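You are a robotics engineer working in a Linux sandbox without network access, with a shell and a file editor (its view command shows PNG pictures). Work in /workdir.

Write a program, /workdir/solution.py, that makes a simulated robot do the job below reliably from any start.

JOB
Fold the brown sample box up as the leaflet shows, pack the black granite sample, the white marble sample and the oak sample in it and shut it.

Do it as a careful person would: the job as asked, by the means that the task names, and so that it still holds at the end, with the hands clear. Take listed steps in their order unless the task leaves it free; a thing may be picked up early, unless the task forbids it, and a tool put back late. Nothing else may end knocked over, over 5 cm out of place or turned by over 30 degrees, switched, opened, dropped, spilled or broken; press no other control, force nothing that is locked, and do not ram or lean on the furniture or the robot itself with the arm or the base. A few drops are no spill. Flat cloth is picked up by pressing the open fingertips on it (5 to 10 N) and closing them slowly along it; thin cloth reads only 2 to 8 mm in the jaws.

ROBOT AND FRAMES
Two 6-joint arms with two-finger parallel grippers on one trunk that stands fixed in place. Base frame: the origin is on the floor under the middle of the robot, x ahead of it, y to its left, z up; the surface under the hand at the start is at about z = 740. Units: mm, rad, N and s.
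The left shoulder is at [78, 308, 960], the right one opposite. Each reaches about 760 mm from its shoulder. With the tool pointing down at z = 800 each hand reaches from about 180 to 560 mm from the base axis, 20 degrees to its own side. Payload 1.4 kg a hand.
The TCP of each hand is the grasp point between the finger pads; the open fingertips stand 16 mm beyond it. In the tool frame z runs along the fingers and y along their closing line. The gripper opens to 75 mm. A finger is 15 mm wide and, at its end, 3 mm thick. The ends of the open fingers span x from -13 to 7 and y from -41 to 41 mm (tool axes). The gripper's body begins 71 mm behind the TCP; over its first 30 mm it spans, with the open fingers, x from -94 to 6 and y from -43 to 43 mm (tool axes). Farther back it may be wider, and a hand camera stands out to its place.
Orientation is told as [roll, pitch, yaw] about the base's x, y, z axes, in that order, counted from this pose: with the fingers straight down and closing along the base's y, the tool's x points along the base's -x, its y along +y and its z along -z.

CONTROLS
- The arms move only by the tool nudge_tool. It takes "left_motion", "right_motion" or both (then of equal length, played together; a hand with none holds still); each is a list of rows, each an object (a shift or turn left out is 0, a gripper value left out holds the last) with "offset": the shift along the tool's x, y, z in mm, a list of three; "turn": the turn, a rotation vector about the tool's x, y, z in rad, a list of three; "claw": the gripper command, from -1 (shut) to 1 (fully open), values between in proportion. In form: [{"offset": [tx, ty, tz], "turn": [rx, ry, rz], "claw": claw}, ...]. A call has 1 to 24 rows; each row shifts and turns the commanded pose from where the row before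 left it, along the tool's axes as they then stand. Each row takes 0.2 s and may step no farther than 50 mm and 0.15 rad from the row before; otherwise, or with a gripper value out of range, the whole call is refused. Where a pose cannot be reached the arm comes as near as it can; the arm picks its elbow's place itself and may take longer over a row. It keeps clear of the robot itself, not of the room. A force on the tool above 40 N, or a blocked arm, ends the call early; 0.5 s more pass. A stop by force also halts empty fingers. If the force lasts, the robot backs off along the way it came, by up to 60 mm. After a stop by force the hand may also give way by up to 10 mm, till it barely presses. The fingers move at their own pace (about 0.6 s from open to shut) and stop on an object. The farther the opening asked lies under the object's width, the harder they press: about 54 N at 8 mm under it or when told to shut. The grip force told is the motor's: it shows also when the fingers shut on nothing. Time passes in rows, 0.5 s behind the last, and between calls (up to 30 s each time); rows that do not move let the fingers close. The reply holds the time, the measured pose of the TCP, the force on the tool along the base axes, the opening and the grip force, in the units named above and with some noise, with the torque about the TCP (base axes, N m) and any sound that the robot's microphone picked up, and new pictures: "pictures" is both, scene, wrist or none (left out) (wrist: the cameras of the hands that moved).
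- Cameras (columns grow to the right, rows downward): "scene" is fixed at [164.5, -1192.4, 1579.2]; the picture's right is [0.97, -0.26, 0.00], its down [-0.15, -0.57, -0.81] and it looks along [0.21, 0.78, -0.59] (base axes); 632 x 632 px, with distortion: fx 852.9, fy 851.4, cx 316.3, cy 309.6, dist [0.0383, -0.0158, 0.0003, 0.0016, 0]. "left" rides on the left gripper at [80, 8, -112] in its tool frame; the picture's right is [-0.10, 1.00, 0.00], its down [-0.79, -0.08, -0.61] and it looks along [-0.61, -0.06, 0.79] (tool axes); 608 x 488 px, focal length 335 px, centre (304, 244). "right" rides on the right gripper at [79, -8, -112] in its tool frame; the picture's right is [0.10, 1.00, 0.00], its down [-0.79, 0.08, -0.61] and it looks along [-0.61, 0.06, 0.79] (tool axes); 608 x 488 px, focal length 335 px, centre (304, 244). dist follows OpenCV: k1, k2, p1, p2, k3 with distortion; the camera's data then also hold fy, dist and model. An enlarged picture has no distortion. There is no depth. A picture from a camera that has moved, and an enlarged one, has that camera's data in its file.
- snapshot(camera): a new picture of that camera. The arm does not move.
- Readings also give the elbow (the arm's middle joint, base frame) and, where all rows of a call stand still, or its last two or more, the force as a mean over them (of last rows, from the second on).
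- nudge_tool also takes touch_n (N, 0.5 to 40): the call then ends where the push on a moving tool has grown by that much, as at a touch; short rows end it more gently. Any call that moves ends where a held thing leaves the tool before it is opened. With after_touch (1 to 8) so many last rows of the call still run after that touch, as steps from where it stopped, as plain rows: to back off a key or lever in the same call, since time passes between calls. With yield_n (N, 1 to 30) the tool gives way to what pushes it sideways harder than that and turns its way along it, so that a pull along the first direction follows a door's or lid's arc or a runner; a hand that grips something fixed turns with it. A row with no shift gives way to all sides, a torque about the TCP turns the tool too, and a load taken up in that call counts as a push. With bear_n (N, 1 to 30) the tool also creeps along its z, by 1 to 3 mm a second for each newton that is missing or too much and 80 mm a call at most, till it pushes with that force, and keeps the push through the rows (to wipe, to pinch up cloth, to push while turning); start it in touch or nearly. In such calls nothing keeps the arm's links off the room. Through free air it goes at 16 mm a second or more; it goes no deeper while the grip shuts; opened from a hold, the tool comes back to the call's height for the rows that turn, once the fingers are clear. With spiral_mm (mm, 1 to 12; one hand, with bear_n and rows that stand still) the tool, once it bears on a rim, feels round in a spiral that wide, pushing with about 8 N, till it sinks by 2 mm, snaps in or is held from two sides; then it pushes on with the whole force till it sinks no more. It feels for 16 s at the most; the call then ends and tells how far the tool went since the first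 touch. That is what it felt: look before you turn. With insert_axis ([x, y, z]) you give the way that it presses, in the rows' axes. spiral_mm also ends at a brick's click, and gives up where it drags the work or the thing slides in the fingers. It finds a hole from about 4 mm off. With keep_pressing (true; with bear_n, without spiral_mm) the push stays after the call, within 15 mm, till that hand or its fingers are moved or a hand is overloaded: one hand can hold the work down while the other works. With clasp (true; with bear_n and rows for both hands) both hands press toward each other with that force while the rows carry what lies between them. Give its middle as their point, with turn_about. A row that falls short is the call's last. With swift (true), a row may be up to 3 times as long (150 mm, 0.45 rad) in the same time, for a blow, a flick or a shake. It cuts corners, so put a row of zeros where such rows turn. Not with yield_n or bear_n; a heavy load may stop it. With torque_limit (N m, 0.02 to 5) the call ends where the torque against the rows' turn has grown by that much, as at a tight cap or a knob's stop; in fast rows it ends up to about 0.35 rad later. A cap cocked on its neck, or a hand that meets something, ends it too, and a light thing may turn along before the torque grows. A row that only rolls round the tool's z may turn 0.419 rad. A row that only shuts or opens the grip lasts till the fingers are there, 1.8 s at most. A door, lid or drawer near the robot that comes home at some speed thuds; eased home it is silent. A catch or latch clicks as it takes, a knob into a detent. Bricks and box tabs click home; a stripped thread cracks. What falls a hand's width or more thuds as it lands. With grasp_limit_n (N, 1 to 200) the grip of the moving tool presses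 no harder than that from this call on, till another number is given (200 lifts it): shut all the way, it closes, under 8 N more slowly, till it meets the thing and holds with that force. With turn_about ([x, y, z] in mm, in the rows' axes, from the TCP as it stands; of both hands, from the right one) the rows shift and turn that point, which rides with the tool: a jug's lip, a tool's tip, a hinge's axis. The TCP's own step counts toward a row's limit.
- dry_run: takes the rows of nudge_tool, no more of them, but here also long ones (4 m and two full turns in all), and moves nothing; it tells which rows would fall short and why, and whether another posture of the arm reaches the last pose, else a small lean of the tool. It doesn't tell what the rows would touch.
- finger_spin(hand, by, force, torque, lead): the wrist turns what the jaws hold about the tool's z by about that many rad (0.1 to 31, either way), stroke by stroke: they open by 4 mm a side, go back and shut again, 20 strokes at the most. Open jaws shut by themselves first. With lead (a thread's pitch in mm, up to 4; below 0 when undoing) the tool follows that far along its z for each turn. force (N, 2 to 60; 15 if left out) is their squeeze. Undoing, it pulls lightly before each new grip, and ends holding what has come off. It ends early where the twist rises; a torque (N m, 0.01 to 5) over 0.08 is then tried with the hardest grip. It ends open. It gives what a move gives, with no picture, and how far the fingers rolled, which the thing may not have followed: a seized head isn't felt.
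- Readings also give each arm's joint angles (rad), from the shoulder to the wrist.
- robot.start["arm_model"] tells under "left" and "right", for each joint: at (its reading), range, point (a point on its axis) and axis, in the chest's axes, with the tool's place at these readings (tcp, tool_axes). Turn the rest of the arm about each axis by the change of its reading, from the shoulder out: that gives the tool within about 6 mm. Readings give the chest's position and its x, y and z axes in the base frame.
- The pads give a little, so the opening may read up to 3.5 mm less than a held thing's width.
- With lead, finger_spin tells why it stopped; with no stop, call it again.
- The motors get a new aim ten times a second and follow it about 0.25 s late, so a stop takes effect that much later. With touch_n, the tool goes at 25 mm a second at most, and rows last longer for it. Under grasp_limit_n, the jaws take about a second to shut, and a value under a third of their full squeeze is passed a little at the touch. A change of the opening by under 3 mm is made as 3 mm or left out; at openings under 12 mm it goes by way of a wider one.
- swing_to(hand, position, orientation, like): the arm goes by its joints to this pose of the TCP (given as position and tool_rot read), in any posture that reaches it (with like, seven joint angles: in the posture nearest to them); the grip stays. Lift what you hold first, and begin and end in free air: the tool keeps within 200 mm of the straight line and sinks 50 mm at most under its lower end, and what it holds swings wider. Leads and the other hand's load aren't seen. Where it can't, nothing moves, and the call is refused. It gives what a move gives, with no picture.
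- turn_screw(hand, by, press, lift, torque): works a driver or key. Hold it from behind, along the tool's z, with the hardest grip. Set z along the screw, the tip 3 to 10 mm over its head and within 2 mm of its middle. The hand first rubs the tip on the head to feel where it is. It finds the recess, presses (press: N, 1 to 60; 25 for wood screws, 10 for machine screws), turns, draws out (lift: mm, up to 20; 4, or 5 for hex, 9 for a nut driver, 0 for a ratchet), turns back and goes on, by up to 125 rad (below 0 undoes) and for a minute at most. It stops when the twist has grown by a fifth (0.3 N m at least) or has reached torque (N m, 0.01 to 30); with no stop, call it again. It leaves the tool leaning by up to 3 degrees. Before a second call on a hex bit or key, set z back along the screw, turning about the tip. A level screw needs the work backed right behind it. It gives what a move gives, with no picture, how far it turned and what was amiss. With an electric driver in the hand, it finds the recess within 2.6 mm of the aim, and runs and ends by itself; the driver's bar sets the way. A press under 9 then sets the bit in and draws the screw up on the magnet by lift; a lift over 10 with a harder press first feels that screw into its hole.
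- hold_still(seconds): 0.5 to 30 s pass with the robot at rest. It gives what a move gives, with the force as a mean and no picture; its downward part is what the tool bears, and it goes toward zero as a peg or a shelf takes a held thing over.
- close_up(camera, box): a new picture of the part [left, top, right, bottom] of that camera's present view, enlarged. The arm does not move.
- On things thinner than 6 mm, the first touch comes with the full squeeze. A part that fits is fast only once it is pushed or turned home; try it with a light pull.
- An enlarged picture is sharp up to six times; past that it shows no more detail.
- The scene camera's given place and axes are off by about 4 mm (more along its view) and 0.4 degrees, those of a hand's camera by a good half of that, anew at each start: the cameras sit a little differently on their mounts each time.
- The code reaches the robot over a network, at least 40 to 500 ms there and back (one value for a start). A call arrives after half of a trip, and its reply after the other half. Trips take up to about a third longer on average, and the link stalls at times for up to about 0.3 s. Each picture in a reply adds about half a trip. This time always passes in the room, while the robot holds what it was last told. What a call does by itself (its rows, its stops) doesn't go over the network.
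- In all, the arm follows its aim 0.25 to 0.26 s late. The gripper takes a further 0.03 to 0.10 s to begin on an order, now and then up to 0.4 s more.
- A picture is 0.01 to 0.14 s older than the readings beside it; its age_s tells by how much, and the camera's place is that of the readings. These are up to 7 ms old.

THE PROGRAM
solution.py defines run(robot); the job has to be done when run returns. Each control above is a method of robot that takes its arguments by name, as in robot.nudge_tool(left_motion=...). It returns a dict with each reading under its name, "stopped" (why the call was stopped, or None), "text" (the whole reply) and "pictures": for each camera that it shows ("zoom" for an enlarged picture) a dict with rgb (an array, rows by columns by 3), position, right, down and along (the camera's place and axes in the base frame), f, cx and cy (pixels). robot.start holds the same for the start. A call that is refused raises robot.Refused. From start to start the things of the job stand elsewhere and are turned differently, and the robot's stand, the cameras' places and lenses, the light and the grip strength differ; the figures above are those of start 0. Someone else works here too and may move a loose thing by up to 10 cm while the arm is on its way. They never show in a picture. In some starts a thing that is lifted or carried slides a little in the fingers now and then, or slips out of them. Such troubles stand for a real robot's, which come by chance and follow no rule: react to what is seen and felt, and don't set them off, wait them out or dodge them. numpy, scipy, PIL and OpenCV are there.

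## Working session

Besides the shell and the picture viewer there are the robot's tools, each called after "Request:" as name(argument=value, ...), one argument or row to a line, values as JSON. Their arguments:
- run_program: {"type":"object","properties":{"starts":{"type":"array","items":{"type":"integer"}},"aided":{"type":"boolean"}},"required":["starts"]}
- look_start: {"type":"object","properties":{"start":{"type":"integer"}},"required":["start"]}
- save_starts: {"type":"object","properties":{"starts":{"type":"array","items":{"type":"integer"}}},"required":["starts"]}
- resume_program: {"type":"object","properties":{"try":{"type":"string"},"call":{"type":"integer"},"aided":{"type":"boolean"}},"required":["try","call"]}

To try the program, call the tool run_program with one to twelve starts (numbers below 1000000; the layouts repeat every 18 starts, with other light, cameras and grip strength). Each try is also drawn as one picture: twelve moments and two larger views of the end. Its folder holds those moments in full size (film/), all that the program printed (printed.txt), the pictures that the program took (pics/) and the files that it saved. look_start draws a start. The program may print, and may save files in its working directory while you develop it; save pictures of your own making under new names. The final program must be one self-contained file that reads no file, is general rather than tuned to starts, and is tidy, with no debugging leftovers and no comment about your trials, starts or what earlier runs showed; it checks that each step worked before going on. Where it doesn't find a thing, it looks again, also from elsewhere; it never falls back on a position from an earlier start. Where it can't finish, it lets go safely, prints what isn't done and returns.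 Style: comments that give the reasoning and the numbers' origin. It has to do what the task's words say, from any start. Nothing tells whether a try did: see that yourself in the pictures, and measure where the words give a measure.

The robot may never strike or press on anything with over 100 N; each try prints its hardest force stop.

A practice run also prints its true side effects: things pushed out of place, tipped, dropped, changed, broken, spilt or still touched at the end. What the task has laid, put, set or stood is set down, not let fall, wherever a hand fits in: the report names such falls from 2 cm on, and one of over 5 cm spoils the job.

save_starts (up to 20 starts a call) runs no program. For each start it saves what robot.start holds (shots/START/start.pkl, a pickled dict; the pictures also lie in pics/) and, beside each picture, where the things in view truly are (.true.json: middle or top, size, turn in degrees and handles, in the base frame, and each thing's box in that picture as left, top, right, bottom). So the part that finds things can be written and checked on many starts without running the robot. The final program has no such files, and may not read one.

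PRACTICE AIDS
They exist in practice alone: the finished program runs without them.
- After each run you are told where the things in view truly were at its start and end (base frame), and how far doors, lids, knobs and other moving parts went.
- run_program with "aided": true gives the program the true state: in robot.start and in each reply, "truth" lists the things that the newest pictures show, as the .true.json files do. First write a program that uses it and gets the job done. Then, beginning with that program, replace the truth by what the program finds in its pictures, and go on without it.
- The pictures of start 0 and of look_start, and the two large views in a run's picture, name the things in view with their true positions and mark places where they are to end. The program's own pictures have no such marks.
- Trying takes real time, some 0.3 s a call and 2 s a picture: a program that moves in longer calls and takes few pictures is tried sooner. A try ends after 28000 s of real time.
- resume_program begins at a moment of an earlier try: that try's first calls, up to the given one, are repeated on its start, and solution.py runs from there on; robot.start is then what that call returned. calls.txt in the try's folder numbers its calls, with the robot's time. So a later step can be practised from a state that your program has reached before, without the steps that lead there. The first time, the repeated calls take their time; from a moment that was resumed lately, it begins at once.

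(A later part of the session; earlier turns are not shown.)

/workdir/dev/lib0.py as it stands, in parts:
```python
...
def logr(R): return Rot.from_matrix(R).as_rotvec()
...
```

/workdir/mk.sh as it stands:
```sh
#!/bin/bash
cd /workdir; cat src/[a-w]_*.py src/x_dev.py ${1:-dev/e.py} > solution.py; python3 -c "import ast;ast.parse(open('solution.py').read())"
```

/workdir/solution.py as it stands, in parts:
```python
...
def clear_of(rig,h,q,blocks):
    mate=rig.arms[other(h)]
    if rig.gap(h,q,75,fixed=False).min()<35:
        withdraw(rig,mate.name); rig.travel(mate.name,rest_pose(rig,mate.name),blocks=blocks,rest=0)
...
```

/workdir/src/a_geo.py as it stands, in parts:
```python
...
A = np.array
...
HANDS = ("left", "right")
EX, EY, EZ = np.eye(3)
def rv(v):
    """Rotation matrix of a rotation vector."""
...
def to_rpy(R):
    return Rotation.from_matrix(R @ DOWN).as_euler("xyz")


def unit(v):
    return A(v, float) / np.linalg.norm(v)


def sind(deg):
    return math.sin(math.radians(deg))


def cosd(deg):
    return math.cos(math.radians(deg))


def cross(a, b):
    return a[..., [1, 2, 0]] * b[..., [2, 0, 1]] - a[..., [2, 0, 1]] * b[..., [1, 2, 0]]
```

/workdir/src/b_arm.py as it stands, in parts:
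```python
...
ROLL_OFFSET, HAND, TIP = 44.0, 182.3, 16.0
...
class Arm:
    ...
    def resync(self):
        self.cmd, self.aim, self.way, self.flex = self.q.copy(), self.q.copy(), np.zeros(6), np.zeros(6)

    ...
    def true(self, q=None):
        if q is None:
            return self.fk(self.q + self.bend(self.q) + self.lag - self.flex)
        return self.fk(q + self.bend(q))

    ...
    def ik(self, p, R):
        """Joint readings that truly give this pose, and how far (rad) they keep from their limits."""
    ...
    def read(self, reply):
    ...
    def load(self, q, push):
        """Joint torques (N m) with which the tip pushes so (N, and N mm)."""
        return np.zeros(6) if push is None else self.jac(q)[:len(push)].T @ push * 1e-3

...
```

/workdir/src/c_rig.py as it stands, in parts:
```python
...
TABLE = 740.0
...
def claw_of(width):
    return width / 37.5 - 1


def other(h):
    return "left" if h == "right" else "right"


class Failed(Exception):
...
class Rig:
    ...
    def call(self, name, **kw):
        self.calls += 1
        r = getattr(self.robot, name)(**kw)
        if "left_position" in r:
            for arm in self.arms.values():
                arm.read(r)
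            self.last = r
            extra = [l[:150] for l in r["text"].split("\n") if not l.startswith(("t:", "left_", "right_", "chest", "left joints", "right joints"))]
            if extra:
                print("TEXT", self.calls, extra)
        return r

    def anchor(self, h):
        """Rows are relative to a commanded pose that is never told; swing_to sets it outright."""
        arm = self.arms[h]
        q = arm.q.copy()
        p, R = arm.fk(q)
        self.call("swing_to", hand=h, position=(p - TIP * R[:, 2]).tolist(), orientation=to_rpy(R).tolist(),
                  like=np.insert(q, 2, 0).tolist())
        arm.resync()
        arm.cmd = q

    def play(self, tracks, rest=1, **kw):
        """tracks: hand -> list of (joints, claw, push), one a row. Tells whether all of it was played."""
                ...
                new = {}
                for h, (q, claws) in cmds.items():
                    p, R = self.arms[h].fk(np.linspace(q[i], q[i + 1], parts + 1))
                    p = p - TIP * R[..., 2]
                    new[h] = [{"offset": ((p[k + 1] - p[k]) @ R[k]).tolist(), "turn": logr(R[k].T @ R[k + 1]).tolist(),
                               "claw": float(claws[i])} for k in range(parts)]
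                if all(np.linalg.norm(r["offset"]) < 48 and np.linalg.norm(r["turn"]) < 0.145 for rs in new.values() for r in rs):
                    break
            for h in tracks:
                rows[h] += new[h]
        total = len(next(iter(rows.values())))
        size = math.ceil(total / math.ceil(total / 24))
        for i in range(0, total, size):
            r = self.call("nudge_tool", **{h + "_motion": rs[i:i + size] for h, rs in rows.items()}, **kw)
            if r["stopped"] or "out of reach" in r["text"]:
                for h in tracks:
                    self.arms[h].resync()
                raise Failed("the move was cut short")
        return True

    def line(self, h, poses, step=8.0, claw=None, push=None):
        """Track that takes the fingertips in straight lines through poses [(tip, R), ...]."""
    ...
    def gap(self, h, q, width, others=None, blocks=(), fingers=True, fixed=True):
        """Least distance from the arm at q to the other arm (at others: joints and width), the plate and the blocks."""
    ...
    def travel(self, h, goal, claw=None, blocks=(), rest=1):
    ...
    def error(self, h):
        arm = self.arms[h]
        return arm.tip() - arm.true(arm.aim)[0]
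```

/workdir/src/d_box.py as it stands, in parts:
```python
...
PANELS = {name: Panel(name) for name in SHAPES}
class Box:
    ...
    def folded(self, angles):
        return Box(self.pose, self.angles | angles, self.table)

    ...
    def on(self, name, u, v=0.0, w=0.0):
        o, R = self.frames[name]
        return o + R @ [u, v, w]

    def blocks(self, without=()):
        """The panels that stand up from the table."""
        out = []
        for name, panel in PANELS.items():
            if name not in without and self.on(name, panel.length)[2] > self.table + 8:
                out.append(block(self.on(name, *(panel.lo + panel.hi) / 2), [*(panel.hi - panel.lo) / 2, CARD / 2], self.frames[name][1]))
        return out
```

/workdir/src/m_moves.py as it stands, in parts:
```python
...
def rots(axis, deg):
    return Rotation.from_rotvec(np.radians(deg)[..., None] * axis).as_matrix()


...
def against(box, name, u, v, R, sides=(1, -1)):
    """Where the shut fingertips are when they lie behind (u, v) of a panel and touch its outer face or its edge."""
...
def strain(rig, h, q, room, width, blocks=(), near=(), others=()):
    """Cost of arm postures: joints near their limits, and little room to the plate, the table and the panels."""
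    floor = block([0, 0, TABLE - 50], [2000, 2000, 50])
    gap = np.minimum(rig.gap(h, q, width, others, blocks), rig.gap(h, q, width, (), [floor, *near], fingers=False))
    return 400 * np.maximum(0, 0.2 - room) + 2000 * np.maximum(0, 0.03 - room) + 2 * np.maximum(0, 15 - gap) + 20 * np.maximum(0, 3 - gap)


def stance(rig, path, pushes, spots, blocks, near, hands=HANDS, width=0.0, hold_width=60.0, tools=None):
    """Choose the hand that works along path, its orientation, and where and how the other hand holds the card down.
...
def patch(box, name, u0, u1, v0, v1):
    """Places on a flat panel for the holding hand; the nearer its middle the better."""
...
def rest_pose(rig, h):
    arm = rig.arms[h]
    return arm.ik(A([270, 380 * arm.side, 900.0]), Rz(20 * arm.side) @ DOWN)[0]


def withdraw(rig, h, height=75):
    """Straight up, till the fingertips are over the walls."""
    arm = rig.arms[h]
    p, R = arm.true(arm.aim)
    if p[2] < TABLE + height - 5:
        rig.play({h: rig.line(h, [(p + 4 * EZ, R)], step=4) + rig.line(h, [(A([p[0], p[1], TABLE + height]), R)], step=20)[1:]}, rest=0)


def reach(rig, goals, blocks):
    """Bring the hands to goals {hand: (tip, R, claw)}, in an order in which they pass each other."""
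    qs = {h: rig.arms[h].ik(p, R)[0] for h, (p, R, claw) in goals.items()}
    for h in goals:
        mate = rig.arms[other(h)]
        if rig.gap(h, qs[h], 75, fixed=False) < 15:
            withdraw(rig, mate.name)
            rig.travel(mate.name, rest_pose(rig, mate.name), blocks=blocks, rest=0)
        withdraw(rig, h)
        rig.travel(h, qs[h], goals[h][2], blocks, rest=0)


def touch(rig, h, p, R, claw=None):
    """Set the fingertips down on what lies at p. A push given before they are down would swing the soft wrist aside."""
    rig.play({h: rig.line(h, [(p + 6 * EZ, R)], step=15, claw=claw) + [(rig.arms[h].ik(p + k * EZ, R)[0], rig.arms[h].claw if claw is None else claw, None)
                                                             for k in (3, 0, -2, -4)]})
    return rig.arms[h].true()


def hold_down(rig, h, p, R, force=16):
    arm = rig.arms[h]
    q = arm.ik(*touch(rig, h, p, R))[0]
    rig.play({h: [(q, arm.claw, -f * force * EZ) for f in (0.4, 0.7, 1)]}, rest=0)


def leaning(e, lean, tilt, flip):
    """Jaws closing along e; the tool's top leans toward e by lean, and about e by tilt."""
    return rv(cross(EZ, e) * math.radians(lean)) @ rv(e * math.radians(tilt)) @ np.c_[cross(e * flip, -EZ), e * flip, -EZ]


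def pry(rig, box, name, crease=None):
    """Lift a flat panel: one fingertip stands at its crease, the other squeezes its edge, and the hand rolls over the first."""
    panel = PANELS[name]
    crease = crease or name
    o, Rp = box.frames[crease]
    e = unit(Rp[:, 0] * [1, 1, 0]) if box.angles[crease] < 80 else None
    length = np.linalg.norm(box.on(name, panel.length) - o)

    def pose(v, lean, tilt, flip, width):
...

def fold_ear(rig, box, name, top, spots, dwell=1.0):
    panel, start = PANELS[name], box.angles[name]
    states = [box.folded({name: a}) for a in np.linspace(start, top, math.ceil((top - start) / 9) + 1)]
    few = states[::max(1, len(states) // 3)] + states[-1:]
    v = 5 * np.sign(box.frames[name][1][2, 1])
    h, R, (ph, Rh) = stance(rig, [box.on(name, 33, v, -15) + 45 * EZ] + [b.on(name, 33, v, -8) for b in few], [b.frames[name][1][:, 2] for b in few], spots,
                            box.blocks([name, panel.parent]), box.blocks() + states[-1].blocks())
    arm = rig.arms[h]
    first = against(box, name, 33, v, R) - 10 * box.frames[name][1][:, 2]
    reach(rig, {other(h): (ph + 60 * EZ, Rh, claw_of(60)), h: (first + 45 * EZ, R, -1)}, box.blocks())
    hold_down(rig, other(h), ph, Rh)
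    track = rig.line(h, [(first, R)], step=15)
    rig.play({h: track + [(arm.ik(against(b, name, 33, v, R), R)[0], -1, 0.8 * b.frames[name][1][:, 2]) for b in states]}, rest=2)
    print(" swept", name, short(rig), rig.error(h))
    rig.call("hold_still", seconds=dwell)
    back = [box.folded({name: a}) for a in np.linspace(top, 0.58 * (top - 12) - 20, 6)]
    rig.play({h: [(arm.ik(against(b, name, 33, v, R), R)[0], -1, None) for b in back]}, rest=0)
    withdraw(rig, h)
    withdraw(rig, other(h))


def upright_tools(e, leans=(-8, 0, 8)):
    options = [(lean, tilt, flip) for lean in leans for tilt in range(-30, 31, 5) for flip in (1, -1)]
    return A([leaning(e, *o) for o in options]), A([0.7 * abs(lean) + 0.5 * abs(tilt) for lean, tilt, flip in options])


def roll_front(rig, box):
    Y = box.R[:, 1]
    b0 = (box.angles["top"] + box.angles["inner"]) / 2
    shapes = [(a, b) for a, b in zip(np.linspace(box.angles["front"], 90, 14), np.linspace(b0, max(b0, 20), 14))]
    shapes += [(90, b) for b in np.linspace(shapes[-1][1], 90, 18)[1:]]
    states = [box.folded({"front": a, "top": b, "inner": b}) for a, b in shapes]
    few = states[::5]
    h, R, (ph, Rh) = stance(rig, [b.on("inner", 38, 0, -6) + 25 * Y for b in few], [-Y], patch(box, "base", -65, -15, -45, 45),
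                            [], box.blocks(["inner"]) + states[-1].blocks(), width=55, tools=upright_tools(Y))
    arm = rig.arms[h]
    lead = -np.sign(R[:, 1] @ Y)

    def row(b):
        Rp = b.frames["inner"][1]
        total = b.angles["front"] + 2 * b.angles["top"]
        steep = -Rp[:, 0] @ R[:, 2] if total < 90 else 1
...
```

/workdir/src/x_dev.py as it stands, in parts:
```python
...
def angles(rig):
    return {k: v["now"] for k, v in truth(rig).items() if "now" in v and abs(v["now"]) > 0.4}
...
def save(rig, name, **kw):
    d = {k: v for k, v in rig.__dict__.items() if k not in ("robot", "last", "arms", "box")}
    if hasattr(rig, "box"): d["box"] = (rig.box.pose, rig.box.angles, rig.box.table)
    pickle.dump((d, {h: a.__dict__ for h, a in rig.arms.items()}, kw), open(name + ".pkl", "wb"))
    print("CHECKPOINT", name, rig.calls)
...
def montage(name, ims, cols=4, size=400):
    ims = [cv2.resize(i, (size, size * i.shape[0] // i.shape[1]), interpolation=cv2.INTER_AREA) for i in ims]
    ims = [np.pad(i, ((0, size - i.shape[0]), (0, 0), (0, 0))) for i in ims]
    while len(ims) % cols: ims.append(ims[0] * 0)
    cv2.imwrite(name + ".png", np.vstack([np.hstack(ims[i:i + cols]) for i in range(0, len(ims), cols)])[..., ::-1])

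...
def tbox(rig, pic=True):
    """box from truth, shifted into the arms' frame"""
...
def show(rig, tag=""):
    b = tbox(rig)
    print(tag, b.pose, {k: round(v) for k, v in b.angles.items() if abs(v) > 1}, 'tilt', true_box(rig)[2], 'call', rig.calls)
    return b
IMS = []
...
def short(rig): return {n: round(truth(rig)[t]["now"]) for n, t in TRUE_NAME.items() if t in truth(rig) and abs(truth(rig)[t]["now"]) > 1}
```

View /workdir/runs/033_start16/film.png

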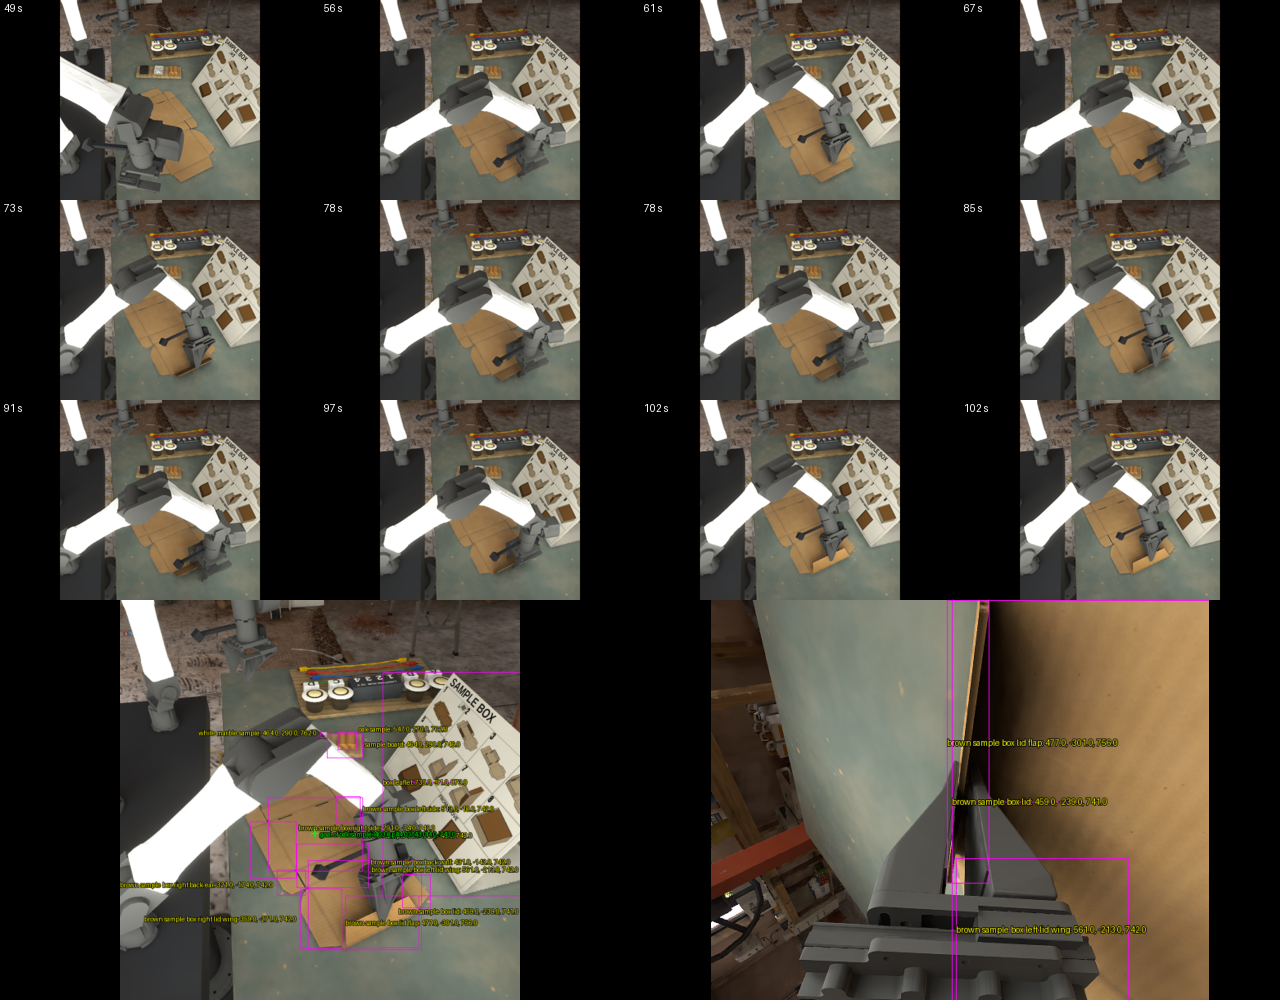

